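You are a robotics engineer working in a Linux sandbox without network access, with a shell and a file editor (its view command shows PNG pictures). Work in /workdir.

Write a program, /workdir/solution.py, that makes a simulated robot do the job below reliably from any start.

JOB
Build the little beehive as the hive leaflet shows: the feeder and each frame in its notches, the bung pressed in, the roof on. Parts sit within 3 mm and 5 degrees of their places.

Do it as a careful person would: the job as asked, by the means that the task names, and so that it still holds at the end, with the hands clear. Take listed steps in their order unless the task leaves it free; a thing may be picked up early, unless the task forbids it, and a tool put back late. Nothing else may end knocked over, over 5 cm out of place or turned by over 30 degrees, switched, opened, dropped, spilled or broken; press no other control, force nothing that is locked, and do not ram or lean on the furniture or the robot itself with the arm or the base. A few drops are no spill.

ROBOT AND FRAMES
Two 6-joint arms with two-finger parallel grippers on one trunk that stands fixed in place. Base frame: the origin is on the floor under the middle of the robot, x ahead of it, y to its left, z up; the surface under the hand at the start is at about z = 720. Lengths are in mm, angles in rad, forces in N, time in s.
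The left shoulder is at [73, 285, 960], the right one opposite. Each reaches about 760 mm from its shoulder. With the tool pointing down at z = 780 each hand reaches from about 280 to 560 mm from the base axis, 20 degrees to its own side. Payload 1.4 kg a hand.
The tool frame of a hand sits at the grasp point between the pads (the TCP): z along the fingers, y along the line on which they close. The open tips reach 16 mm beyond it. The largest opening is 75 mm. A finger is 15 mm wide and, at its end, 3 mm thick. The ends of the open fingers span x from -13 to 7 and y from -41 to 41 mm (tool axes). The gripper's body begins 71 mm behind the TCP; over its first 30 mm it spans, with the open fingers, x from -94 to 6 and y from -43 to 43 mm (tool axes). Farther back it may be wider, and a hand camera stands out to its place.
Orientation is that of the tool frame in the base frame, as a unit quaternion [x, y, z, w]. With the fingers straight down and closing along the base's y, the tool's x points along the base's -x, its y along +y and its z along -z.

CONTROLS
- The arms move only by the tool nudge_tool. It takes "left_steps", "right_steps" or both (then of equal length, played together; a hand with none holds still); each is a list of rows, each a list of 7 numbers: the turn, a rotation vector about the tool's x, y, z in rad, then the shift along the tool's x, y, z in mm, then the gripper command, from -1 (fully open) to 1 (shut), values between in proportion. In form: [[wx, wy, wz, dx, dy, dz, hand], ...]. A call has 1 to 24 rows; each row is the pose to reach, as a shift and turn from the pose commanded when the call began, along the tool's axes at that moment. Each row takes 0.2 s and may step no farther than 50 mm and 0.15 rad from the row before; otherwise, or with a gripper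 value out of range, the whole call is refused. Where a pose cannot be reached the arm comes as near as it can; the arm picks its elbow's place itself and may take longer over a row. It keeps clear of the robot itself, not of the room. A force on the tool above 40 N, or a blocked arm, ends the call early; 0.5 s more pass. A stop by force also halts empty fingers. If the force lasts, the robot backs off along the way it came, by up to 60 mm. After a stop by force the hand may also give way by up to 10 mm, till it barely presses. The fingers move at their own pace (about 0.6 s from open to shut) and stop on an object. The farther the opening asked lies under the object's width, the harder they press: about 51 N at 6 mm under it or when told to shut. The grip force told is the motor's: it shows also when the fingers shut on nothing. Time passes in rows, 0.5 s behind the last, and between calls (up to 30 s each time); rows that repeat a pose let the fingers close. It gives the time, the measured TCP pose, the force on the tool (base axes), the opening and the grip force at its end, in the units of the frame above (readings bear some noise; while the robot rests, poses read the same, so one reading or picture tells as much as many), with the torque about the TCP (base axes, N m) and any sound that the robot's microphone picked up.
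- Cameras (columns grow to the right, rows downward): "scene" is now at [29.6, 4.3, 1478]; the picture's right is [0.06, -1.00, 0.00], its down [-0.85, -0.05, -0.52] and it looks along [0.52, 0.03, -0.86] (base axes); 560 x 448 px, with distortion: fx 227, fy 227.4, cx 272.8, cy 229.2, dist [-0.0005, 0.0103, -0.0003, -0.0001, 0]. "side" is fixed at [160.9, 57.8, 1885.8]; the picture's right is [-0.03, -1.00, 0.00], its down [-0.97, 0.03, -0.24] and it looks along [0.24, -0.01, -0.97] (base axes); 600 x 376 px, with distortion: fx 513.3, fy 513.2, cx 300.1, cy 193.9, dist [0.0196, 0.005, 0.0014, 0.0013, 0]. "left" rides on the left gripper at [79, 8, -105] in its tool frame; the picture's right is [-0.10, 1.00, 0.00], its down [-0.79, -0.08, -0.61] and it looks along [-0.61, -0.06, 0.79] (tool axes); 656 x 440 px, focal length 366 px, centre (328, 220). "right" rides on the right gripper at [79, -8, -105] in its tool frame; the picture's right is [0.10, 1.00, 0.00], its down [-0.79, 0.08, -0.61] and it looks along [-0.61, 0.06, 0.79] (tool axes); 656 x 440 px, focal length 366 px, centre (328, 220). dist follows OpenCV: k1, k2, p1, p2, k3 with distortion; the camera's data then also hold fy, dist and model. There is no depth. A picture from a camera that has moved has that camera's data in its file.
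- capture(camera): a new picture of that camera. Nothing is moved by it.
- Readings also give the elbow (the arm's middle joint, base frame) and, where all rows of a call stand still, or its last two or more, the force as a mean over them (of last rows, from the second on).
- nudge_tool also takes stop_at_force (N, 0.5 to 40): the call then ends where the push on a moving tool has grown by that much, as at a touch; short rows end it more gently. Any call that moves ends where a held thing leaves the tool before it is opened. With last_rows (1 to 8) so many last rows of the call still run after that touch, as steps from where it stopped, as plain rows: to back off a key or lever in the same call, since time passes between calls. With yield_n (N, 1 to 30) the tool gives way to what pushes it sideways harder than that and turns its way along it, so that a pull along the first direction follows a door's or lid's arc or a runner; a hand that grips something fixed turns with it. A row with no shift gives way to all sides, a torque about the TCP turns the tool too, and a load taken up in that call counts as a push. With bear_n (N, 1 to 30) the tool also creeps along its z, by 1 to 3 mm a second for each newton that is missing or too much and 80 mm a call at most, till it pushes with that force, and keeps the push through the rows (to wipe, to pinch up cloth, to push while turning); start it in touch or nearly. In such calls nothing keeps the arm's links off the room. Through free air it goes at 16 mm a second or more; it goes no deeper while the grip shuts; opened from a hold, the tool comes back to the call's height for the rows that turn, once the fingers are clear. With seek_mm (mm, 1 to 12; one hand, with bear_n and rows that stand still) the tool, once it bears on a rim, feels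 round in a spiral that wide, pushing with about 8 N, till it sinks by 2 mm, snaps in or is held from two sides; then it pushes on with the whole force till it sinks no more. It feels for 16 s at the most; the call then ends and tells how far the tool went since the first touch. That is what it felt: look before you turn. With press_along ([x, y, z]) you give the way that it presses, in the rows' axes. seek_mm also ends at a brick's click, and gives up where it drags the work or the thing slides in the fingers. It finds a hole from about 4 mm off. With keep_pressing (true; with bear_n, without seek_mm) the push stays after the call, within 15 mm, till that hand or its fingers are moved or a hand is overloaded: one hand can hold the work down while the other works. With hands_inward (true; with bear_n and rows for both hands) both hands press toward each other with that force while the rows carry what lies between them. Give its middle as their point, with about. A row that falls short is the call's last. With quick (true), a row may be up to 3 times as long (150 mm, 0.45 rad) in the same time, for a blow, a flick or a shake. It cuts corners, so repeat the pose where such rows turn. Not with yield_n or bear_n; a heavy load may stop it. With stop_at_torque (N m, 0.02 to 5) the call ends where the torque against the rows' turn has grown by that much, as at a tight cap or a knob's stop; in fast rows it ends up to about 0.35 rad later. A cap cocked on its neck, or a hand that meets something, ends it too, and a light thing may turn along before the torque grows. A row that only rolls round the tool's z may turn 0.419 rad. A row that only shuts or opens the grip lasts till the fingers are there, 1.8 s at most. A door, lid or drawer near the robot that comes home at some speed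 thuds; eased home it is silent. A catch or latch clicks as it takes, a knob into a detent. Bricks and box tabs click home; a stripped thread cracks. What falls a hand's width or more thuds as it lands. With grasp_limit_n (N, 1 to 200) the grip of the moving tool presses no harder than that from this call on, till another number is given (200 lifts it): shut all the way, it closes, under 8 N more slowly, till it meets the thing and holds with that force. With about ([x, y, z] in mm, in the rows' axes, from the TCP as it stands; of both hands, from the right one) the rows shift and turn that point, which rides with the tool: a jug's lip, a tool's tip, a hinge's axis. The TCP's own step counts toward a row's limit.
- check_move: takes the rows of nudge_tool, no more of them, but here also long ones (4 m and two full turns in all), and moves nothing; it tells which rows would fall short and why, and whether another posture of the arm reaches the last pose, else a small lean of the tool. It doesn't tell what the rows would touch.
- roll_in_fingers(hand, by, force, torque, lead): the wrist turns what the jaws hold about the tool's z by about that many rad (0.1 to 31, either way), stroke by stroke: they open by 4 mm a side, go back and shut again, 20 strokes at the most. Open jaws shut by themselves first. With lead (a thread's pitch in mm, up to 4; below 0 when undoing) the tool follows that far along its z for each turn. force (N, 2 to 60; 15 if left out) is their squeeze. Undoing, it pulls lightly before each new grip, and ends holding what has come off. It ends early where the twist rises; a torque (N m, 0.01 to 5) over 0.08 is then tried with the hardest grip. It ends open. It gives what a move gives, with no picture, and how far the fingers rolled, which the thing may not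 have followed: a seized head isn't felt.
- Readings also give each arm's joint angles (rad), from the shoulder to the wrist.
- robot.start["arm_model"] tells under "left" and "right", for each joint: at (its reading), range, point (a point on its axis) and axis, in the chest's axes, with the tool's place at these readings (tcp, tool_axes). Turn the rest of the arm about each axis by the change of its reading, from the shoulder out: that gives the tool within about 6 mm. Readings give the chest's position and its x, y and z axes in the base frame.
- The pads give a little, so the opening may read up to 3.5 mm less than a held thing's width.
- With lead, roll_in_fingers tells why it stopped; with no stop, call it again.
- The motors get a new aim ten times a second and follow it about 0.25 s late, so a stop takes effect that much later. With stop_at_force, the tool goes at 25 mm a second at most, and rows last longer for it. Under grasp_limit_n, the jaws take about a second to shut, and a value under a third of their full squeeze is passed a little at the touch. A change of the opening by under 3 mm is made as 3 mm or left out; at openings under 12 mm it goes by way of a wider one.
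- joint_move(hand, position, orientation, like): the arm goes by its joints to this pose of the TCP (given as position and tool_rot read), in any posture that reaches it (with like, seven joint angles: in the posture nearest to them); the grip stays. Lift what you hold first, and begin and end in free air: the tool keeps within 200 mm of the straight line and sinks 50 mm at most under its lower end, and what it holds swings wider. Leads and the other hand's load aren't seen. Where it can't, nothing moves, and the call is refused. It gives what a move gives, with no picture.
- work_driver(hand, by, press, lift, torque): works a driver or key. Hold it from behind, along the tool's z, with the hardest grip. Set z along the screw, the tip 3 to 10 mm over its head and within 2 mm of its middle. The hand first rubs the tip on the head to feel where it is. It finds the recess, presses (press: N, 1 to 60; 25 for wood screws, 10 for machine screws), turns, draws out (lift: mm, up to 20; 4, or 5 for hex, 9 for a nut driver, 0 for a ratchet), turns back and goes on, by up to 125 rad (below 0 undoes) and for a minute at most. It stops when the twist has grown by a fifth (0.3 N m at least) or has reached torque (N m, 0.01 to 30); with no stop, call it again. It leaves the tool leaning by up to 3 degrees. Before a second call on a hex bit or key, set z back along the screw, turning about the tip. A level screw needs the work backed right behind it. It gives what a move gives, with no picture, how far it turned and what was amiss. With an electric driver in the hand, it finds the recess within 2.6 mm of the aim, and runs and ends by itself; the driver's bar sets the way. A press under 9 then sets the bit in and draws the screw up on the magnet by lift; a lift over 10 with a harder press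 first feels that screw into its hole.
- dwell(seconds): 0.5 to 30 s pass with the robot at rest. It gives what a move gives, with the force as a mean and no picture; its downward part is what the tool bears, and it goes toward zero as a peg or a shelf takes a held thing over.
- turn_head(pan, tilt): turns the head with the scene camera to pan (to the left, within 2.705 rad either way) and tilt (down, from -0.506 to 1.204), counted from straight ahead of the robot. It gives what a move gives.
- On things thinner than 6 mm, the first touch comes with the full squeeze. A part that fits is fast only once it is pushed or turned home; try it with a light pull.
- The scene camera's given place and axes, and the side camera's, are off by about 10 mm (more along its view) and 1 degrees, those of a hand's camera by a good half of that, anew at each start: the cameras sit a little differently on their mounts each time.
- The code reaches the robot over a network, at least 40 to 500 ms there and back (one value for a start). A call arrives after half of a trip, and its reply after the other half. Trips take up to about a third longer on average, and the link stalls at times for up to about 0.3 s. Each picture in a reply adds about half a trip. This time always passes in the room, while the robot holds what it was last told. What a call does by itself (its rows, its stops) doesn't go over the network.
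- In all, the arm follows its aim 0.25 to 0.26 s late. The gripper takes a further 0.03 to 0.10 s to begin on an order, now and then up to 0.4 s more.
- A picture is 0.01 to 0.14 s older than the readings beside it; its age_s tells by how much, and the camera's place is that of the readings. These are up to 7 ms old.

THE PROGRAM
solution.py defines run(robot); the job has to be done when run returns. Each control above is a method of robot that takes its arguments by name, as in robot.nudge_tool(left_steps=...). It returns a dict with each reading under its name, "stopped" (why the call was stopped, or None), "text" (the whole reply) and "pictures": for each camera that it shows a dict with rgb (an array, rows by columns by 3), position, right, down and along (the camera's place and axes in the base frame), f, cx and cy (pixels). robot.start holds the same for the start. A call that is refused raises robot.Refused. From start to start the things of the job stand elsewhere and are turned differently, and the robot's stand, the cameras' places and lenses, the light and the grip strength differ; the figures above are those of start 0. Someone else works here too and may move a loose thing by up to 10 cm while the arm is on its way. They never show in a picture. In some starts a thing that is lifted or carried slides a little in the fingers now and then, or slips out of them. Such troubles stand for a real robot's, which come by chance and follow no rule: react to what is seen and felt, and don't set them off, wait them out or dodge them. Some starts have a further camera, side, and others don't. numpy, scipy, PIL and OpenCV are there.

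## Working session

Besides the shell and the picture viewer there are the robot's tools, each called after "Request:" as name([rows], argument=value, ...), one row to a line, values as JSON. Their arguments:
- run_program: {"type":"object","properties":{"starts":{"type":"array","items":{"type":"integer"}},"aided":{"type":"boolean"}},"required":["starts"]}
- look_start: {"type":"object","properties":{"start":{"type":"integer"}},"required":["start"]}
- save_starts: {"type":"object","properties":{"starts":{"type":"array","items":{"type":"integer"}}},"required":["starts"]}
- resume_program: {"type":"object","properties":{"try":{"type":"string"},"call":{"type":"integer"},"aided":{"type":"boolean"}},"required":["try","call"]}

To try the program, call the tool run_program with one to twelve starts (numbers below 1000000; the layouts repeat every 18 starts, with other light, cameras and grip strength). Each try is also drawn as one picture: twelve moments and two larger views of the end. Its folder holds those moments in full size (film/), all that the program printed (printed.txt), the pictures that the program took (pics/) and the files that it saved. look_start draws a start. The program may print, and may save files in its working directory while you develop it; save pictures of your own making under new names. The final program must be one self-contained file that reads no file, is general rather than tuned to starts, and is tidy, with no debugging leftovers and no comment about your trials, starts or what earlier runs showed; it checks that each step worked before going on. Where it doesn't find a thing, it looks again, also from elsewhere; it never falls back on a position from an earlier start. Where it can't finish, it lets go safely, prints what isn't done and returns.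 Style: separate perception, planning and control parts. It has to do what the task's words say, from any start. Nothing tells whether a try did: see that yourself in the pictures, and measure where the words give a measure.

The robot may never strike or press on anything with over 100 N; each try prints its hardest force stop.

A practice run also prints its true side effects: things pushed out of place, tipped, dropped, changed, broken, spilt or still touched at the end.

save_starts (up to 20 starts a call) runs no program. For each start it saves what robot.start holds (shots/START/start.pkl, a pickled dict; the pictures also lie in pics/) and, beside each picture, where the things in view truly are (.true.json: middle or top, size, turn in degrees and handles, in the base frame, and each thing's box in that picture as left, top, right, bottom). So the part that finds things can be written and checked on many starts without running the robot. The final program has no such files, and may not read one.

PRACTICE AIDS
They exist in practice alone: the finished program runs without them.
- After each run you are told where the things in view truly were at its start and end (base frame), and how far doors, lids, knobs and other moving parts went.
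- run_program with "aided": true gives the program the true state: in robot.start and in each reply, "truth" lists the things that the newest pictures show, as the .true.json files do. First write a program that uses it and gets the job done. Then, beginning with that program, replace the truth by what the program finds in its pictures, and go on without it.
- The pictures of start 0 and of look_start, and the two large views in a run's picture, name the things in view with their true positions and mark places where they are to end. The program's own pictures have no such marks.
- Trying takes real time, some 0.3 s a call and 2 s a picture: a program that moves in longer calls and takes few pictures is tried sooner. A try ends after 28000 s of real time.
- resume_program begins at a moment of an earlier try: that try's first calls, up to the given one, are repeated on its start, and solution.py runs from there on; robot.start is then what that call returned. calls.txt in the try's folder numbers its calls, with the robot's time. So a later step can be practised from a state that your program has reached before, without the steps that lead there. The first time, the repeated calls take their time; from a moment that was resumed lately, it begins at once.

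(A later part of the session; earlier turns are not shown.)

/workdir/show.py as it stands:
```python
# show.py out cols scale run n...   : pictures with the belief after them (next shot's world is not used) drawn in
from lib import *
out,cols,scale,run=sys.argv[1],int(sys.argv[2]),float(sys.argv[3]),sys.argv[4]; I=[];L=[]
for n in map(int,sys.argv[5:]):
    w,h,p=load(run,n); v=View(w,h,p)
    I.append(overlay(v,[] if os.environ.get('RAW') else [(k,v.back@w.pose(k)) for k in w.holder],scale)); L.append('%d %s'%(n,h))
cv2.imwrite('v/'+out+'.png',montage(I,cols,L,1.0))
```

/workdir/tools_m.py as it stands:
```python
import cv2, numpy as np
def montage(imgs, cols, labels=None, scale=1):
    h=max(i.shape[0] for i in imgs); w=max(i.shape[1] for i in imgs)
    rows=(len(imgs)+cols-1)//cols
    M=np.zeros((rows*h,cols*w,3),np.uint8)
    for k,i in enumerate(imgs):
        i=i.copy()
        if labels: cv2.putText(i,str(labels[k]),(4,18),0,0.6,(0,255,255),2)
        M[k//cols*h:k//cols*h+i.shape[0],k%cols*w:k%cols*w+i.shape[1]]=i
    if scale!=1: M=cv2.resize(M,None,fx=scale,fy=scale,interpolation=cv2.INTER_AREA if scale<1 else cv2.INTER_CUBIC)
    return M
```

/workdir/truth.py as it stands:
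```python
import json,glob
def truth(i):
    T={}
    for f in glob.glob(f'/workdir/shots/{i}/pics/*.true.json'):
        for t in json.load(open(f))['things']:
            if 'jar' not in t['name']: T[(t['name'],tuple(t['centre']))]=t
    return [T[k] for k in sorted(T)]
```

```bash
cd /workdir; sed -n 1,54p runs/034_start112/log.txt | cut -c1-150; sed -n 100,135p runs/034_start112/log.txt | cut -c1-150
```

```text
  go left [ 306.   302.2 1235.9] call 1
  go right [ 303.3 -299.5 1233.9] call 2
  go left [343.6 110.6 964.8] call 3
shot 1 left call 4 t 8 real 27 cpu 2 mem 122
  search floor 0.76:219(536,74,694|-1/0) 0.68:186(509,74,709|0/0) 0.69:165(568,74,694|178/0)
   spot floor False
  go left [ 348.7   87.6 1015.5] call 5
shot 2 left call 6 t 17 real 65 cpu 7 mem 294
  search floor 0.72:197(556,88,694|-3/0) 0.71:191(595,87,694|177/0) 0.69:178(593,89,694|177/0)
   spot floor False
  go left [250.4 109.3 962.9] call 7
shot 3 left call 8 t 27 real 100 cpu 13 mem 294
  search floor 0.86:236(547,78,694|0/0) 0.71:151(532,81,709|-1/0) 0.70:149(518,81,724|-2/0)
   spot floor True
  go left [408.4 157.8 912.8] call 9
shot 4 left call 10 t 34 real 130 cpu 18 mem 294
   see floor True 0.89 n684 [-6.3 -5.4  2.6  0.9  2.   0.8]
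  go left [360.6 305.9 975.4] call 11
shot 5 left call 12 t 38 real 143 cpu 19 mem 294
  go left [569.1 473.5 915.7] call 14
shot 6 left call 15 t 42 real 157 cpu 19 mem 294
  go left [ 193.4  507.1 1227.7] call 16
  go right [ 331.   -42.6 1018.5] call 17
shot 7 right call 18 t 50 real 187 cpu 19 mem 294
  search floor 0.81:256(574,74,724|0/0) 0.80:242(550,62,754|0/0) 0.70:166(602,69,739|179/0)
   spot floor True
  go right [ 250.8 -294.7 1011.9] call 19
shot 8 right call 20 t 58 real 213 cpu 24 mem 294
   see floor False 0.60 n164 [ 5.4 -0.8  9.9  0.4 -0.4 -0.1]
  search stock 0.93:587(437,-262,788|-2/0) 0.88:514(451,-201,773|177/0) 0.81:462(436,-295,788|-2/0)
   spot stock True
  go right [ 395.9 -171.7  991.8] call 21
shot 9 right call 22 t 70 real 254 cpu 31 mem 370
   see stock True 0.82 n1179 [-20.8   4.1  -8.4  -0.2   3.2  -1.1]
  go right [ 441.8 -501.3  922.4] call 23
shot 10 right call 24 t 74 real 269 cpu 32 mem 370
   see stock False 0.61/0.61 n332 [ 1.9 -4.1 -3.  -0.7 -0.4  0.1]
  go right [ 370.8 -101.3  960.1] call 26
shot 11 right call 27 t 80 real 292 cpu 33 mem 370
   see floor True 0.79 n580 [-0.5 -0.6  0.3 -0.  -0.1  0.1]
  go right [ 299.7 -486.5  945.4] call 28
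shot 12 right call 29 t 85 real 310 cpu 34 mem 370
   see stock True 0.76/0.76 n644 [ 1.4 -3.9 -1.  -0.5 -0.2  0. ]
  search stock 0.86:1619(441,-257,773|-1/0) 0.82:1466(448,-198,772|178/0) 0.76:1277(441,-291,773|-1/0)
  search crown 0.82:304(606,-247,741|-1/0) 0.75:260(607,-246,741|178/0) 0.56:142(488,-370,734|88/4)
  search feeder 0.84:216(442,-314,776|-1/0) 0.44:-1(766,-192,740|0/90) 0.40:-12(763,-190,730|-1/89)
  search slide 0.65:61(735,-91,735|1/52) 0.81:48(354,-75,722|-45/70) 0.59:40(731,-117,737|-2/68)
  search bung 0.72:50(593,-429,739|0/1) 0.48:3(490,-38,743|7/4) 0.46:2(371,-412,733|6/6)
  search box 0.94:561(452,378,778|-5/1) 0.92:500(462,378,778|174/0) 0.92:498(462,378,778|174/0)
  search roof 0.87:234(696,431,753|179/4) 0.49:25(694,361,756|0/2) 0.42:-17(719,295,763|86/3)
  go right [665.  -95.3 809.3] call 31
shot 13 right call 32 t 120 real 449 cpu 69 mem 483
  search slide 0.68:115(740,-94,747|179/72) 0.63:83(736,-92,732|0/57) 0.58:57(710,-124,745|-78/88)
  misfit box [364.1 -22.8   3.1] sd [3.5 3.2 3.3 1.  1.  0.9] [-133.   338.2    5.8]
shot 23 left call 63 t 175 real 721 cpu 87 mem 567
   see floor True 0.86 n192 [ 0.1  0.4  0.1  0.1 -0.  -0.1]
   see box True 0.85 n536 [ 0.5 -0.6  0.9 -0.3 -0.2  0.1]
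shot 24 right call 64 t 175 real 725 cpu 87 mem 567
   see floor True 0.74/0.75 n516 [-0.1 -0.3  0.  -0.   0.   0.1]
   see box True 0.77/0.77 n520 [ 0.4 -0.2 -0.5  0.2 -0.1 -0.2]
  misfit box [0.8 0.4 0.1] sd [0.2 0.2 0.2 0.1 0.1 0.1] [ 0.2  0.6 29.8]
  misfit box [0.8 0.4 0.1] sd [0.2 0.2 0.2 0.1 0.1 0.1] [ 0.2  0.6 29.8]
  misfit box [0.8 0.4 0.1] sd [0.2 0.2 0.2 0.1 0.1 0.1] [ 0.2  0.6 29.8]
  misfit slide [275.5 -17.7 178.1] sd [3.1 3.  3.2 1.  1.  1. ] [ 200.9 -120.   -19.9]
PLAN slide None
  misfit slide [275.5 -17.7 178.1] sd [3.1 3.  3.2 1.  1.  1. ] [ 200.9 -120.   -19.9]
PLAN slide None
PRINT Trouble: the slide is out of reach.
  go left [ 296.5  301.3 1227. ] call 65
  go right [ 276.5 -418.8 1237.6] call 66
  go right [ 597.2 -231.3  929. ] call 67
shot 25 right call 68 t 192 real 777 cpu 91 mem 567
   see rack True 0.76 n177 [ 1.7  2.6 -2.4  0.3  0.   0.2]
  go right [490.4 -88.  908.8] call 69
shot 26 right call 70 t 196 real 794 cpu 92 mem 567
   see floor True 0.76/0.76 n505 [ 0.5 -0.1 -1.5 -0.1 -0.   0.1]
  search slide 0.63:43(782,-192,726|175/66) 0.54:30(771,-190,750|175/124) 0.54:29(775,-190,744|175/121)
  go right [ 668.  -191.8  835.3] call 72
shot 27 right call 73 t 204 real 830 cpu 97 mem 567
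  search slide 0.69:92(776,-191,729|175/71) 0.58:72(769,-190,749|178/118) 0.54:47(768,-190,747|-5/69)
  misfit slide [356.4 -19.6 177.5] sd [3.2 2.9 2.9 1.  1.3 1.3] [ 166.9 -215.   -24.6]
PLAN slide None
PRINT Trouble: the slide is out of reach.
  go right [ 279.1 -419.1 1232.2] call 74
  go right [ 575.8 -248.8  893.1] call 75
shot 28 right call 76 t 220 real 895 cpu 105 mem 567
   see floor True 0.78 n109 [ 1.6 -1.3  0.1 -0.1 -0.1 -0.1]
  go right [ 635.4 -358.3  918.4] call 77
shot 29 right call 78 t 224 real 907 cpu 105 mem 567
   see rack True 0.81 n154 [ 0.7  1.4 -0.1  0.4 -0.1 -0.3]
```

```bash
cd /workdir; sed -n 743,1020p runs/034_start112/log.txt | grep -v "^shot" | cut -c1-140 | sed -n 1,270p | grep -v "see crown\|see box" | head -170
```

```text
PLAN bung ['r w31 t34 a0 @[ 0.  0. 20.]']
  go right [ 558.9 -424.5  799.5] call 473
   see bung True 0.76/0.76 n102 [ 1.1  4.8  0.1 -0.5  0.2  0.5]
  line_up [ 1.2 -0.6] call 475
  line_up [0.5 0.3] call 477
  fingers right 0 30.0 59.5 [-1.6, 0.1, 0.1]
   see bung True 0.72/0.72/0.72 n101 [ 1.6  0.1  0.7  0.3  0.5 -0. ]
PLAN bung ['r w31 t35 a0 @[-1. -0. 20.]']
  go right [576.3 -55.1 917.6] call 482
  go left [466.9  14.5 942.4] call 483
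   see bung True 0.72/0.72/0.73 n101 [-0.4  0.1  0.   0.1  0.3 -0.1]
   see bung True 0.62/0.79/0.79/0.79 n23 [-2.3  0.7  0.8 -0.1 -0.6 -0. ]
  line_up [ 0.8 -2.4] call 486
   see bung True 0.85 n55 [ 0.1 -0.1  0.3 -0.2 -0.7  0.1]
   see bung True 0.68/0.76/0.72/0.73 n19 [-1.4  0.5 -0.5  1.3  4.4 -0.1]
  line_up [ 1.5 -0.6] call 493
  feel True [1.3 2. ] [2.2, 0.8, 0.6] call 494
  bear -0.15 [575.5 -53.7 884.4] [3.8, 1.5, 1.1] call 495
   see bung True 0.89 n52 [-0.1  0.   0.4  0.2  0.3 -0.1]
   see bung None 0.58 n10 [ 0.  -0.1  0.2 -0.1 -0.3 -0. ]
  misfit bung [2.5 2.5 0.3] sd [1.5 0.6 1.1 0.5 1.5 1.1] [  1.2 -79.9   3.5]
   see bung True 0.78/0.80/0.80 n71 [ 3.5 -0.4 -1.   0.1 -1.   0. ]
   see bung True 0.62/0.71/0.69/0.77 n23 [-5.3  0.5  1.2  0.2  4.5 -0.5]
  line_up [ 0.6 -0.3] call 502
  feel True [1.3 3.3] [2.5, 1.4, 2.8] call 503
  bear -0.15 [573.  -58.2 887.4] [-5.4, -0.7, 0.8] call 504
   see bung True 0.82 n52 [ 0.2  0.2  0.7  0.  -0.8  0. ]
   see bung True 0.63/0.78/0.77/0.79 n16 [-5.9  2.   1.8  2.2  4.6 -0.3]
  misfit bung [0.8 5.4 0.3] sd [0.7 0.5 0.6 0.5 1.3 1.2] [ -0.1 -81.1   6.2]
   see bung True 0.72/0.73/0.72 n86 [ 0.9 -0.2 -0.6  0.1  0.2  0. ]
   see bung True 0.70/0.67/0.67/0.66 n28 [-0.6  0.2  0.2 -0.1 -0.5 -0. ]
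  line_up [0.7 1.4] call 509
  feel True [2.  5.8] [7.2, 3.0, 2.3] call 510
  bear -0.15 [574.4 -58.  888. ] [6.9, 2.8, 3.2] call 511
   see bung True 0.78/0.78/0.80 n52 [-0.3  0.2  0.2  0.2  0.3 -0. ]
   see bung None 0.56 n18 [-0.4  0.1 -0.  -0.1 -0.4  0.1]
  misfit bung [1.5 5.2 0.1] sd [1.5 0.6 1.1 0.6 1.5 1.2] [  1.5 -81.5   6.1]
   see bung True 0.74/0.77/0.74 n70 [ 1.9 -0.4 -1.   0.1  0.6 -0. ]
   see bung True 0.56/0.76/0.77/0.73 n17 [-5.  -0.3  1.  -0.7 -2.2 -0.4]
  line_up [ 0.8 -1.5] call 516
  feel True [3.  4.9] [8.4, 3.9, 1.9] call 517
  bear -0.15 [574.1 -56.4 887.8] [7.2, 3.8, 3.0] call 518
   see bung True 0.79 n51 [-0.8  0.   0.4  0.3  1.6 -0. ]
   see bung True 0.62/0.83/0.73/0.79 n17 [-5.5  1.3  0.5  1.9  7.3 -0.3]
  misfit bung [1.4 5.3 0.1] sd [0.8 0.5 0.7 0.6 1.4 1.3] [  1.3 -81.9   5.9]
   see bung True 0.79 n55 [ 1.1 -0.4 -0.1 -0.1 -0.2  0. ]
   see bung True 0.58/0.70/0.72/0.73 n19 [-3.9  0.8  0.8  0.1  1.   0.1]
  line_up [0.3 0.1] call 524
  feel True [1.5 3.1] [3.5, 1.3, 1.9] call 525
  bear -0.15 [572.5 -56.7 885.8] [3.6, 2.7, 2.0] call 526
   see bung True 0.86 n50 [ 0.  -0.1  1.  -0.2 -0.2  0. ]
   see bung None 0.62 n16 [-0.1  0.2 -1.   0.2  0.6 -0. ]
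  misfit bung [1.7 4.  0. ] sd [1.6 0.6 1.1 0.5 1.5 1.3] [  0.3 -80.2   4.8]
   see bung True 0.66/0.66/0.69 n88 [ 1.2 -0.  -0.3  0.2 -0.  -0. ]
   see bung True 0.67/0.65/0.76/0.72 n21 [-6.2 -3.5 -0.6  1.4  7.1 -0.2]
  line_up [0.6 0.6] call 532
  feel True [1.6 4.5] [-2.4, 0.0, 0.4] call 533
  bear -0.15 [572.6 -58.  887.2] [0.9, 0.5, 0.6] call 534
   see bung True 0.79 n51 [ 0.1 -0.2  0.4 -0.1  0.  -0.1]
   see bung True 0.65/0.78/0.77/0.81 n17 [-3.9  1.7  0.5  2.4  4.7 -0.1]
  misfit bung [0.6 5.7 0.1] sd [0.7 0.5 0.6 0.6 1.3 1.4] [  0.3 -82.5   6.6]
   see bung True 0.77/0.78/0.77 n61 [ 1.4  0.1 -0.6  0.6  0.2 -0.1]
   see bung True 0.56/0.71/0.84/0.69 n11 [-8.6 -0.4  6.9 -0.5  0.6 -0.8]
  line_up [ 0.4 -1.4] call 539
  feel True [3.2 5.1] [5.8, 1.7, 1.1] call 540
  bear -0.15 [573.1 -55.6 886.7] [-7.5, -3.6, -0.6] call 541
   see bung True 0.91 n49 [-0.7  0.1  0.4  0.2  1.4  0. ]
   see bung True 0.67/0.78/0.69/0.70 n14 [-4.1  0.6 -0.7  1.9  8.2 -0.3]
  misfit bung [1.9 5.3 0.2] sd [0.6 0.5 0.6 0.5 1.3 1.4] [  1.8 -82.8   6. ]
   see bung True 0.89 n50 [-0.1 -0.1  0.3 -0.   0.4 -0.1]
   see bung True 0.61/0.77/0.76/0.77 n23 [-2.8  0.5 -1.   1.1  4.4 -0.4]
  line_up [0.8 1.6] call 547
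  feel True [1.5 4.7] [1.2, 0.4, 0.8] call 548
  bear -0.15 [570.8 -56.6 886.4] [-7.5, -3.4, -1.2] call 549
   see bung True 0.92 n49 [-0.3  0.   1.   0.1  0.5  0.1]
   see bung True 0.60/0.73/0.73/0.70 n15 [-3.3  0.9  0.6  0.9  2.8 -0.2]
  misfit bung [1.  5.9 0.2] sd [0.9 0.5 0.7 0.5 1.4 1.4] [ -0.6 -82.9   6.8]
PRINT Trouble: the bung did not go into its place.
  fingers right 0 30.0 58.6 [-1.6, 0.1, -1.0]
  misfit bung [1.  5.5 0.2] sd [0.9 0.5 0.7 0.5 1.4 1.4] [ -0.5 -83.    6.3]
  go left [ 293.9  297.6 1240.9] call 554
PLAN bung ['r w31 t41 a0 @[-2.  0. 19.]']
  go right [574.6 -58.1 918. ] call 556
  go left [460.1  11.6 935.3] call 557
   see bung True 0.76/0.77/0.76 n103 [-1.8  0.3  0.1 -0.   0.3 -0.3]
   see bung True 0.77/0.78/0.77/0.81 n27 [-1.4  0.5  0.3 -0.  -0.3  0.1]
  line_up [0.9 1.3] call 560
   see bung True 0.85 n60 [ 0.4 -0.4 -0.1 -0.   0.1 -0.1]
   see bung True 0.70/0.70/0.81/0.65 n22 [-1.2 -2.4  5.3 -0.4  2.3  0. ]
  line_up [1.  1.2] call 566
  feel True [0.6 1.2] [2.3, 1.0, 1.4] call 567
  bear -0.15 [573.7 -54.1 881.7] [-6.6, -1.7, 1.4] call 568
   see bung True 0.98 n46 [ 0.1 -0.1  0.1 -0.1 -0.1 -0. ]
   see bung None 0.91 n16 [-0.5  0.1  0.5  0.   0.2 -0.1]
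  misfit bung [0.3 1.  0.1] sd [1.6 0.6 1.1 0.5 1.5 1.4] [ -0.  -82.2   1.9]
  bear 0.0 [573.7 -55.1 881.8] [-1.6, -1.0, -0.8] call 571
  fingers right 44 42.9 0.0 [1.6, 0.0, -0.2]
  misfit bung [0.6 1.4 0.1] sd [2.  1.4 1.6 1.1 1.8 1.8] [ -0.4 -82.3   2.3]
   see bung True 0.80 n63 [-0.9 -2.1 -0.8 -0.8 -0.   0.1]
   see bung True 0.92 n67 [0.5 0.9 0.2 0.6 0.7 0.2]
  misfit bung [0.1 1.  0.3] sd [0.4 0.3 0.2 0.4 0.3 1.6] [ -0.  -82.1   1.9]
  misfit bung [0.1 1.  0.3] sd [0.4 0.3 0.2 0.4 0.3 1.6] [ -0.  -82.1   1.9]
  misfit bung [0.1 1.  0.3] sd [0.4 0.3 0.2 0.4 0.3 1.6] [ -0.  -82.1   1.9]
  fingers right 0 0.0 29.6 [-0.1, -0.5, -1.0]
  go left [ 295.6  298.8 1239.5] call 577
  go right [572.6 -53.6 932.5] call 578
   see bung True 0.77 n119 [ 0.2 -0.2 -0.1  0.2  0.2  0.2]
  line_up [ 0.5 -0.3] call 581
  bear -0.3 [572.7 -54.7 898. ] [2.1, 0.2, 2.8] call 583
  NOTE 584  ['heard: snap'] [0.5, -0.2, -0.8] [-10.3, -3.4, 0.6]
  push right 2.2 True [572.1 -56.6 896.4] call 584
  bear 0.0 [572.1 -56.1 897.2] [-9.4, -3.7, -2.2] call 585
  misfit crown [3.2 0.2 0.1] sd [2.1 2.1 0.1 0.  0.  1. ] [ -2.3  -2.2 105.2]
  misfit crown [3.2 0.3 0.1] sd [0.4 0.3 0.2 0.1 0.1 0.2] [ -2.2  -2.4 105.2]
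  misfit crown [3.2 0.2 0.1] sd [0.4 0.3 0.2 0.1 0.1 0.2] [ -2.2  -2.4 105.1]
  go right [448.3 -51.7 961.3] call 588
  misfit crown [3.2 0.2 0.2] sd [0.3 0.3 0.2 0.1 0.1 0.1] [ -2.1  -2.4 105.1]
  misfit crown [3.2 0.2 0.2] sd [0.3 0.3 0.2 0.1 0.1 0.1] [ -2.1  -2.4 105.1]
  go right [419.7  76.3 939.9] call 590
  misfit crown [3.3 0.2 0.2] sd [0.3 0.2 0.1 0.1 0.1 0.1] [ -2.2  -2.4 105.1]
  misfit crown [3.3 0.1 0.2] sd [0.3 0.2 0.1 0.  0.  0.1] [ -2.2  -2.4 105.1]
PLAN crown ['l w13 t39 a0 @[ 0.  0. 20.]']
  go right [ 310.6 -297.8 1235. ] call 592
  go left [538.5  32.3 925.9] call 593
  line_up [ 1.3 -1.7] call 596
  line_up [ 1.4 -0.2] call 599
  fingers left 0 13.3 59.2 [0.0, 1.6, 0.8]
PLAN crown ['l w13 t40 a0 @[-1. -0. 18.]']
  go left [576.6  31.5 907.5] call 603
  go right [ 411.6 -116.8  917.9] call 604
  line_up [0.7 0.8] call 607
  line_up [0.9 0.7] call 610
  feel True [1.3 2. ] [5.8, -4.1, 1.2] call 611
  bear -0.15 [575.9  34.8 879.4] [1.2, 0.1, 0.7] call 612
  misfit crown [0.9 0.6 0.2] sd [0.7 0.7 0.3 0.1 0.2 0.2] [  0.5   0.7 105.2]
  bear 0.0 [576.8  34.8 878.8] [8.1, -6.9, 0.1] call 615
  fingers left 37 37.4 0.1 [-0.4, -0.2, -0.8]
  misfit crown [1.3 0.7 0.1] sd [1.4 1.4 1.2 1.  1.  1. ] [  1.2   0.4 105.3]
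  misfit crown [1.2 0.7 0.1] sd [1.3 1.3 1.1 0.5 0.5 0.5] [  1.2   0.1 104.9]
  misfit crown [1.7 0.1 0.2] sd [0.5 0.5 0.2 0.1 0.1 0.2] [  1.7   0.4 105. ]
  go left [447.3  71.8 986.4] call 620
  misfit crown [1.5 0.1 0.2] sd [0.3 0.3 0.1 0.1 0.1 0.1] [  1.5   0.2 105. ]
  misfit crown [1.5 0.  0.2] sd [0.3 0.3 0.1 0.  0.1 0.1] [  1.5   0.2 105. ]
  go left [439.6  36.4 982.1] call 622
  misfit crown [1.5 0.1 0.2] sd [0.2 0.2 0.1 0.  0.1 0.1] [  1.4   0.5 105. ]
  misfit crown [1.5 0.1 0.2] sd [0.2 0.2 0.1 0.  0.  0.1] [  1.4   0.5 105. ]
  misfit roof [ 412.5 -115.9    2. ] sd [3.2 3.4 2.5 0.7 0.8 0.8] [100.7 399.  -27.4]
```

```bash
cd /workdir; sed -n 752,800p runs/034_start112/log.txt | cut -c1-140; echo; sed -n 890,925p runs/034_start112/log.txt | cut -c1-140; grep -n "^\(49[0-9]\|50[0-9]\|56[0-9]\) " runs/034_start112/trace.txt | cut -c1-150
```

```text
PLAN bung ['r w31 t35 a0 @[-1. -0. 20.]']
  go right [576.3 -55.1 917.6] call 482
  go left [466.9  14.5 942.4] call 483
shot 157 right call 484 t 979 real 4615 cpu 342 mem 567
   see crown True 0.73/0.73 n307 [-1.   2.1 -0.2  0.1 -0.   0.2]
   see bung True 0.72/0.72/0.73 n101 [-0.4  0.1  0.   0.1  0.3 -0.1]
shot 158 left call 485 t 979 real 4621 cpu 343 mem 567
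   see crown True 0.80 n320 [ 0.2 -0.7  0.8 -0.1 -0.1 -0. ]
   see bung True 0.62/0.79/0.79/0.79 n23 [-2.3  0.7  0.8 -0.1 -0.6 -0. ]
  line_up [ 0.8 -2.4] call 486
shot 159 right call 488 t 983 real 4637 cpu 344 mem 567
   see crown True 0.77/0.76 n324 [ 0.4 -0.2  0.8 -0.  -0.  -0.2]
   see bung True 0.85 n55 [ 0.1 -0.1  0.3 -0.2 -0.7  0.1]
shot 160 left call 489 t 983 real 4644 cpu 344 mem 567
   see crown True 0.78/0.77 n280 [ 0.1  0.   0.1 -0.   0.   0.1]
   see bung True 0.68/0.76/0.72/0.73 n19 [-1.4  0.5 -0.5  1.3  4.4 -0.1]
  line_up [ 1.5 -0.6] call 493
  feel True [1.3 2. ] [2.2, 0.8, 0.6] call 494
  bear -0.15 [575.5 -53.7 884.4] [3.8, 1.5, 1.1] call 495
shot 161 right call 496 t 991 real 4685 cpu 345 mem 567
   see crown True 0.77/0.77 n325 [-0.1 -0.3  0.  -0.  -0.  -0.2]
   see bung True 0.89 n52 [-0.1  0.   0.4  0.2  0.3 -0.1]
shot 162 left call 497 t 991 real 4696 cpu 346 mem 567
   see crown True 0.78 n277 [-0.9 -0.9  0.   0.   0.  -0.2]
   see bung None 0.58 n10 [ 0.  -0.1  0.2 -0.1 -0.3 -0. ]
  misfit bung [2.5 2.5 0.3] sd [1.5 0.6 1.1 0.5 1.5 1.1] [  1.2 -79.9   3.5]
shot 163 right call 499 t 994 real 4709 cpu 346 mem 567
   see crown True 0.78 n325 [ 1.  -1.8 -0.1  0.1  0.1 -0.4]
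   see bung True 0.78/0.80/0.80 n71 [ 3.5 -0.4 -1.   0.1 -1.   0. ]
shot 164 left call 500 t 994 real 4714 cpu 347 mem 567
   see crown True 0.79 n290 [-0.7  0.  -0.  -0.  -0.  -0.1]
   see bung True 0.62/0.71/0.69/0.77 n23 [-5.3  0.5  1.2  0.2  4.5 -0.5]
  line_up [ 0.6 -0.3] call 502
  feel True [1.3 3.3] [2.5, 1.4, 2.8] call 503
  bear -0.15 [573.  -58.2 887.4] [-5.4, -0.7, 0.8] call 504
shot 165 right call 505 t 999 real 4741 cpu 347 mem 567
   see crown True 0.75/0.77 n327 [ 0.6 -1.7 -0.3 -0.1  0.  -0.4]
   see bung True 0.82 n52 [ 0.2  0.2  0.7  0.  -0.8  0. ]
shot 166 left call 506 t 999 real 4750 cpu 348 mem 567
   see crown True 0.79 n278 [-0.2  0.1  0.1 -0.   0.   0. ]
   see bung True 0.63/0.78/0.77/0.79 n16 [-5.9  2.   1.8  2.2  4.6 -0.3]
  misfit bung [0.8 5.4 0.3] sd [0.7 0.5 0.6 0.5 1.3 1.2] [ -0.1 -81.1   6.2]
shot 167 right call 508 t 1002 real 4762 cpu 349 mem 567
   see crown True 0.75/0.76 n331 [-0.8 -0.2 -0.6 -0.1  0.  -0.1]
   see bung True 0.72/0.73/0.72 n86 [ 0.9 -0.2 -0.6  0.1  0.2  0. ]
shot 168 left call 509 t 1002 real 4768 cpu 349 mem 567
   see crown True 0.80 n295 [0.2 0.2 0.  0.  0.  0.1]
   see bung True 0.70/0.67/0.67/0.66 n28 [-0.6  0.2  0.2 -0.1 -0.5 -0. ]
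  line_up [0.7 1.4] call 509

PRINT Trouble: the bung did not go into its place.
  fingers right 0 30.0 58.6 [-1.6, 0.1, -1.0]
  misfit bung [1.  5.5 0.2] sd [0.9 0.5 0.7 0.5 1.4 1.4] [ -0.5 -83.    6.3]
  go left [ 293.9  297.6 1240.9] call 554
PLAN bung ['r w31 t41 a0 @[-2.  0. 19.]']
  go right [574.6 -58.1 918. ] call 556
  go left [460.1  11.6 935.3] call 557
shot 191 right call 558 t 1056 real 5066 cpu 364 mem 567
   see crown True 0.75/0.76 n273 [ 0.3  0.  -0.8  0.1  0.1  0.1]
   see bung True 0.76/0.77/0.76 n103 [-1.8  0.3  0.1 -0.   0.3 -0.3]
shot 192 left call 559 t 1056 real 5072 cpu 365 mem 567
   see crown True 0.80 n264 [-0.9 -1.5  0.  -0.1 -0.  -0. ]
   see bung True 0.77/0.78/0.77/0.81 n27 [-1.4  0.5  0.3 -0.  -0.3  0.1]
  line_up [0.9 1.3] call 560
shot 193 right call 562 t 1060 real 5084 cpu 366 mem 567
   see crown True 0.81 n323 [-0.9  1.1  0.3  0.   0.   0. ]
   see bung True 0.85 n60 [ 0.4 -0.4 -0.1 -0.   0.1 -0.1]
shot 194 left call 563 t 1060 real 5088 cpu 366 mem 567
   see crown True 0.80 n221 [-0.1 -0.   0.1 -0.  -0.   0.1]
   see bung True 0.70/0.70/0.81/0.65 n22 [-1.2 -2.4  5.3 -0.4  2.3  0. ]
  line_up [1.  1.2] call 566
  feel True [0.6 1.2] [2.3, 1.0, 1.4] call 567
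  bear -0.15 [573.7 -54.1 881.7] [-6.6, -1.7, 1.4] call 568
shot 195 right call 569 t 1066 real 5119 cpu 367 mem 567
   see crown True 0.77/0.78 n277 [-0.   0.8  0.4  0.  -0.   0.1]
   see bung True 0.98 n46 [ 0.1 -0.1  0.1 -0.1 -0.1 -0. ]
shot 196 left call 570 t 1066 real 5127 cpu 367 mem 567
   see crown True 0.83 n195 [ 0.1  0.1  0.1 -0.  -0.   0.2]
   see bung None 0.91 n16 [-0.5  0.1  0.5  0.   0.2 -0.1]
  misfit bung [0.3 1.  0.1] sd [1.6 0.6 1.1 0.5 1.5 1.4] [ -0.  -82.2   1.9]
  bear 0.0 [573.7 -55.1 881.8] [-1.6, -1.0, -0.8] call 571
  fingers right 44 42.9 0.0 [1.6, 0.0, -0.2]
  misfit bung [0.6 1.4 0.1] sd [2.  1.4 1.6 1.1 1.8 1.8] [ -0.4 -82.3   2.3]
shot 197 left call 574 t 1071 real 5151 cpu 368 mem 567
   see crown True 0.79 n248 [ 0.  -0.2  0.  -0.  -0.   0. ]
   see bung True 0.80 n63 [-0.9 -2.1 -0.8 -0.8 -0.   0.1]
330:490 r 1 t986.1 [562.  -34.5 897.6] lead [-0.9  3.4  2.5] [ 0.  -0.   0.3] F [-9.6 -4.1 -1.8] w 30.0 59.3 
331:491 r 1 t987.0 [561.3 -31.2 901.6] lead [-1.2  2.1 -1.2] [-0.   0.2  0.2] F [-10.4  -3.9  -1.7] w 30.0 58.6 
332:492 r 1 t987.9 [562.7 -30.9 899.4] lead [-0.8 -0.8 -1.9] [-0.2  0.3  0.2] F [0.8 0.3 1.4] w 30.0 58.7 
333:493 r 1 t988.8 [560.1 -32.7 897.2] lead [0.6 0.2 1.7] [0.2 0.  0.1] F [-6.1 -2.1 -2.1] w 30.0 58.9 
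334:494 r 3 t990.1 [561.9 -31.1 888.9] lead [-0.6 -0.2 -2.4] [-0.1  0.4  0. ] F [2.2 0.8 0.6] w 30.0 59.3 
335:495 r 1 t991.0 [562.  -32.  888.3] lead [-5.2 -1.9 -7.6] [-0.8  1.5 -0.2] F [3.8 1.5 1.1] w 30.0 59.0 
336:498 r 2 t993.7 [560.1 -33.3 896.2] lead [0.9 0.3 7.3] [ 0.5 -0.3 -0.2] F [9.3 3.8 2.7] w 30.0 58.8 
337:501 r 1 t996.3 [557.3 -35.4 897.7] lead [ 2.3 -2.5  5.9] [ 0.2 -0.5 -0.5] F [-4.1 -1.7 -1.5] w 30.0 59.3 
338:502 r 1 t997.1 [559.6 -36.  898.7] lead [ 2.8 -1.2  5.3] [ 0.5 -0.4 -0.2] F [-3.4 -1.7 -1.5] w 30.0 59.4 
339:503 r 3 t998.4 [560.5 -36.3 891.3] lead [ 0.1 -0.4 -1.5] [0.2 0.2 0.1] F [2.5 1.4 2.8] w 30.0 58.8 
340:504 r 1 t999.3 [560.2 -37.  891.1] lead [-3.9 -3.  -6.6] [-0.7  1.4 -0.2] F [-5.4 -0.7  0.8] w 30.0 59.4 
341:507 r 2 t1002.1 [560.2 -35.2 899.2] lead [ 0.   0.6 -0.1] [ 0.  -0.2 -0.1] F [-3.  -1.1 -1.6] w 30.0 59.2 
368:560 r 1 t1058.5 [562.4 -35.3 919.1] lead [-0.8  1.6 -1. ] [0.1 0.5 0.4] F [7.1 2.  1.8] w 30.0 59.1 
369:561 r 2 t1059.6 [562.4 -36.  896.3] lead [-0.1  0.7 -1.4] [0.2 0.1 0.3] F [2.3 0.6 0.8] w 30.0 58.8 
370:564 r 1 t1062.0 [559.8 -34.2 891.1] lead [0.8 2.4 7.3] [ 0.3 -0.5  0.4] F [5.6 1.6 0.6] w 30.0 59.0 
371:565 r 1 t1062.8 [561.4 -35.5 895.4] lead [0.3 1.8 3.7] [-0.1 -0.5  0.3] F [ 0.   0.6 -0.2] w 30.0 59.0 
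372:566 r 1 t1063.7 [561.4 -33.4 896.2] lead [-0.3  1.6  2.1] [ 0.  -0.4  0.3] F [ 1.9 -0.2  0.3] w 30.0 58.7 
373:567 r 3 t1065.0 [561.3 -34.2 885.2] lead [-0.1  0.7 -0.2] [-0.1 -0.1  0.2] F [2.3 1.  1.4] w 30.0 59.0 
374:568 r 1 t1066.0 [560.4 -33.9 884.4] lead [-3.4 -3.3 -7.7] [-1.2  1.5 -0.1] F [-6.6 -1.7  1.4] w 30.0 58.7 
```

```bash
cd /workdir; cat lib.py; cat crop.py; export OMP_NUM_THREADS=1 OPENBLAS_NUM_THREADS=1; python show.py out 2 1.3 034_start112 161 162 165 166
```

```text
import sys,pickle,glob,os,time,json
for f in sorted(glob.glob('/workdir/src/*.py')): exec(compile(open(f).read(),f,'exec'))
from tools_m import montage
from truth import truth
np.set_printoptions(precision=2,suppress=True,linewidth=170)
DEG=np.array([1,1,1,57.3,57.3,57.3])
NAME={'hive floor':'floor','hive box':'box','entrance slide':'slide','syrup feeder':'feeder','comb frame':'frame','crown board':'crown','cork bung':'bung','hive roof':'roof','frame board':'rack'}
def overlay(view,items,scale=1.0):
    im=cv2.resize(view.picture.rgb[...,::-1],None,fx=scale,fy=scale,interpolation=cv2.INTER_CUBIC)
    for n,T,*c in items:
        for u in (Outline(view.picture,part_of(n).body,T,view.screens(n),spacing=3).pixels+.5)*scale-.5: cv2.circle(im,tuple((u*16).astype(int)),14,c[0] if c else (255,0,255),-1,cv2.LINE_AA,4)
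    return np.ascontiguousarray(im[::-1,::-1])
def load(run,n):
    d=pickle.load(open(glob.glob('/workdir/runs/%s'%run)[0]+'/s%03d.pkl'%n,'rb'))
    w=World.__new__(World); w.cramped=False; w.__dict__.update(d['world']); dd=dict(d['data']); dd['rgb']=cv2.imdecode(dd['rgb'],1)
    p=Picture(dd); p.lens=w.value[d['hand'],'lens'].copy(); return w,d['hand'],p
import sys,cv2,numpy as np
from tools_m import montage
# crop.py out cols scale  file x y w h ...   (coords in flipped picture)
out,cols,sc=sys.argv[1],int(sys.argv[2]),float(sys.argv[3]); A=sys.argv[4:]; I=[]
for k in range(0,len(A),5):
    i=cv2.imread(A[k]); 
    if i.shape[1]==656: i=i[::-1,::-1]
    x,y,w,h=map(int,A[k+1:k+5]); c=cv2.resize(np.ascontiguousarray(i[y:y+h,x:x+w]),None,fx=sc,fy=sc,interpolation=cv2.INTER_CUBIC)
    I.append((255*(c/255.)**0.8).astype(np.uint8))
cv2.imwrite('v/'+out+'.png',montage(I,cols))
```

View /workdir/v/out.png

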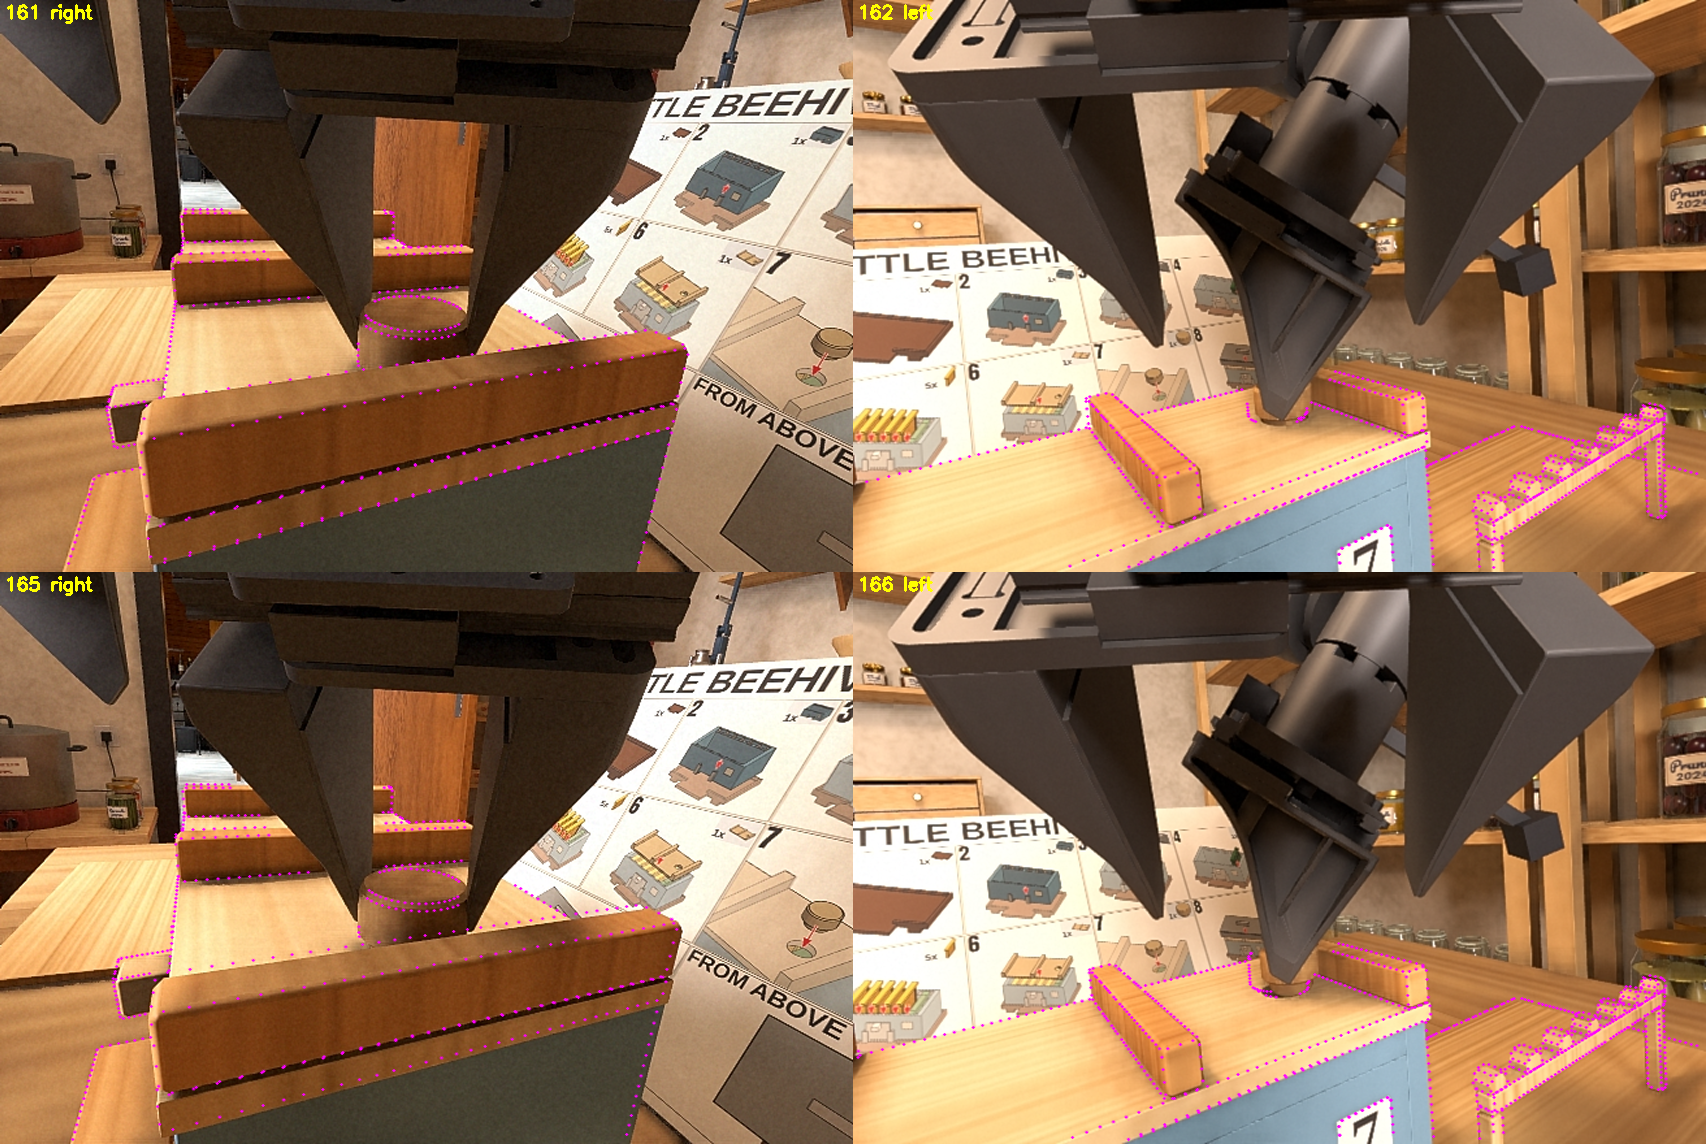

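```bash
cd /workdir; sed -n 1020,1125p runs/034_start112/log.txt | cut -c1-170
```

```text
  misfit roof [ 412.5 -115.9    2. ] sd [3.2 3.4 2.5 0.7 0.8 0.8] [100.7 399.  -27.4]
PLAN roof None
  fingers left 0 0.0 46.1 [-0.9, 0.9, -1.3]
  go left [665.6 427.3 819.2] call 625
shot 215 left call 626 t 1146 real 5468 cpu 382 mem 616
   see roof True 0.76/0.76 n272 [-8.5 10.8  0.7  1.   1.2 -2.5]
  misfit roof [ 408.  -116.3    0.3] sd [2.2 2.5 2.1 0.4 0.3 0.4] [106.5 392.6 -28.5]
PLAN roof None
  fingers left 0 0.0 45.1 [-2.3, -1.1, 0.7]
  go left [670.5 423.2 818.2] call 628
shot 216 left call 629 t 1150 real 5483 cpu 385 mem 616
   see roof False 0.70/0.72 n234 [-0.   2.2  0.1  0.1 -0.  -0.5]
  search roof 0.77:82(705,421,754|176/3) 0.68:38(678,402,764|-1/3) 0.62:34(676,419,763|1/1)
   see roof True 0.70 n234 [-0.   2.2  0.1  0.1 -0.  -0.5]
  line_up [0.6 0. ] call 631
  bear -0.3 [673.8 421.7 788.2] [7.2, 2.5, 0.4] call 633
  bear -1.0 [672.3 421.3 786.8] [-9.4, -1.5, 10.8] call 634
  NOTE 638 stopped in row 3 (left hand): the arm was blocked (hand on something outside); the commanded pose is now the measured one [] [1.0, 0.2, 0.6] [-0.3, -0.4, -1.0]
PRINT Trouble: the left arm was stopped in row 3 (left hand): the arm was blocked (hand on something outside); the commanded pose is now the measured one.
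  go left [ 299.2  296.  1243. ] call 640
  go right [ 280.8 -414.4 1231.9] call 641
  misfit roof [ 406.2 -115.8    0.7] sd [2.2 2.4 2.1 0.4 0.4 0.4] [106.4 390.7 -28.3]
PLAN roof None
  fingers left 0 0.0 45.6 [0.3, -0.1, -0.2]
  go left [668.8 421.  820.5] call 643
shot 217 left call 644 t 1180 real 5579 cpu 389 mem 616
   see roof True 0.54/0.80 n182 [18.7  7.9  2.6 -0.  -1.2  6.6]
  misfit roof [ 403.9 -116.7    6.6] sd [5.2 3.3 3.  0.4 0.4 0.7] [ 99.3 390.3 -28.9]
PLAN roof None
  fingers left 0 0.0 45.2 [-1.3, 0.3, 0.6]
  go left [662.7 419.7 814.8] call 646
shot 218 left call 647 t 1186 real 5598 cpu 392 mem 616
   see roof True 0.61/0.81 n176 [14.7  8.4  3.9  0.3  0.7 -1.2]
  misfit roof [ 395.3 -114.2    5.6] sd [5.  3.1 2.9 0.4 0.4 0.4] [ 91.3 383.4 -25.8]
PLAN roof None
  fingers left 0 0.0 45.3 [1.3, 1.3, -0.6]
  go left [718.2 418.7 812.9] call 650
shot 219 left call 651 t 1191 real 5616 cpu 394 mem 616
   see roof False 0.44/0.57 n119 [-3.8 -1.1 12.2 -0.9 -0.5 -3.8]
  search roof 0.57:27(741,373,759|4/2) 0.58:18(689,418,768|-178/4) 0.52:15(814,384,757|100/3)
  go left [593.2 372.2 895. ] call 652
shot 220 left call 653 t 1195 real 5631 cpu 396 mem 616
  search roof 0.48:21(797,452,764|4/5) 0.47:10(740,373,761|3/3) 0.46:3(691,419,768|-178/3)
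  go left [369.  384.5 927.8] call 654
shot 221 left call 655 t 1201 real 5652 cpu 399 mem 616
   see floor True 0.74 n148 [-0.8  3.9 -2.6  0.3  0.1  0.2]
  search roof 0.64:109(679,409,760|-177/3) 0.49:32(800,450,764|5/3) 0.46:5(643,361,763|174/1)
  misfit roof [ 384.7 -109.     4.8] sd [3.  3.  3.2 1.  1.  1. ] [ 82.6 374.2 -22.3]
PLAN roof None
  fingers left 0 0.0 45.2 [0.8, 0.4, 0.6]
  go left [707.5 410.8 813.7] call 657
shot 222 left call 658 t 1211 real 5690 cpu 404 mem 616
   see roof True 0.82 n130 [  5.1  -3.6 -12.3  -0.5  -1.8   0.7]
  line_up [4.2 5.2] call 662
  bear -0.3 [715.7 411.9 788.4] [4.3, -0.3, 4.0] call 664
  bear -0.15 [715.9 412.  788.2] [-0.9, -0.4, 3.0] call 665
  NOTE 669 stopped in row 3 (left hand): the arm was blocked (hand on something outside); the commanded pose is now the measured one [] [1.4, 0.0, -0.2] [0.4, 0.7, 0.3]
PRINT Trouble: the left arm was stopped in row 3 (left hand): the arm was blocked (hand on something outside); the commanded pose is now the measured one.
  go left [ 297.6  298.5 1241.5] call 671
  misfit roof [ 385.9 -116.6    5.3] sd [1.6 1.9 2.  0.3 0.6 0.5] [ 79.4 376.1 -30.5]
PLAN roof None
  fingers left 0 0.0 45.4 [-0.4, 0.6, -1.1]
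  go left [710.6 412.8 813.2] call 673
shot 223 left call 674 t 1237 real 5792 cpu 406 mem 616
   see roof False 0.43/0.71 n154 [ 1.1 -6.2  4.2 -4.   3.6  4.3]
  search roof 0.79:51(651,417,764|178/1) 0.72:49(676,413,755|-172/2) 0.48:10(789,498,762|1/0)
  go left [515.4 423.8 906.1] call 675
shot 224 left call 676 t 1242 real 5807 cpu 409 mem 616
   see floor True 0.78 n98 [ 1.4  0.6  1.1  0.  -0.2  0.1]
  search roof 0.88:234(652,416,765|178/0) 0.70:142(679,426,749|-1/2) 0.67:123(673,417,752|-177/2)
  misfit roof [ 385.9 -111.     1. ] sd [3.  2.9 3.1 1.  1.  1. ] [ 55.8 381.9 -17.8]
PLAN roof None
  fingers left 0 0.0 40.8 [0.0, -0.1, -0.7]
  go left [688.3 415.3 836.5] call 678
shot 225 left call 679 t 1250 real 5832 cpu 413 mem 616
   see roof True 0.90 n94 [ 8.3 -0.5 -4.5  0.1  0.1 -0.3]
  line_up [ 1.  -2.6] call 683
  bear -0.3 [682.  416.5 791.7] [2.5, 0.4, 3.5] call 685
  bear -0.15 [682.7 415.9 792.4] [8.4, 2.7, -0.7] call 686
  glide left [-111.2    0.3    0. ] [574.3 417.9 795.9] tilt 52 call 696
  bear 0.0 [575.8 418.2 796.8] [-1.1, -0.9, -1.3] call 697
  go left [393.9 401.6 926.9] call 699
shot 226 left call 700 t 1276 real 5929 cpu 413 mem 616
   see floor True 0.80 n97 [ 0.8  1.7 -0.5  0.1 -0.   0.1]
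  go left [376.9 487.5 949.3] call 701
shot 227 left call 702 t 1280 real 5941 cpu 414 mem 616
   see floor True 0.88 n245 [-3.  -0.8 -2.  -0.   0.2 -0.1]
  search roof 0.86:293(556,414,761|0/0) 0.60:108(536,414,766|-179/7) 0.46:10(522,413,758|0/3)
  misfit roof [ 378.5 -116.5    2.3] sd [2.9 2.9 3.  1.  1.  0.9] [-39.3 376.4 -22. ]
PLAN roof ['l~ w15 t45 a0 @[ 0.  0. 57.]', 'r w46 t89 a0 @[78.  0. 23.]']
Traceback (most recent call last):
  File "solution.py", line 2864, in run
    try: _run(_Rec(robot))
         ~~~~^^^^^^^^^^^^^
  File "solution.py", line 2793, in run
    left = builder.build()
  File "solution.py", line 2777, in build
    while left and self.fit(left[0]):
                   ~~~~~~~~^^^^^^^^^
  File "solution.py", line 2767, in fit
    fitted = self.keep_at(lambda: self.advance(name))
  File "solution.py", line 2755, in keep_at
    if step():
       ~~~~^^
  File "solution.py", line 2767, in <lambda>
    fitted = self.keep_at(lambda: self.advance(name))
```

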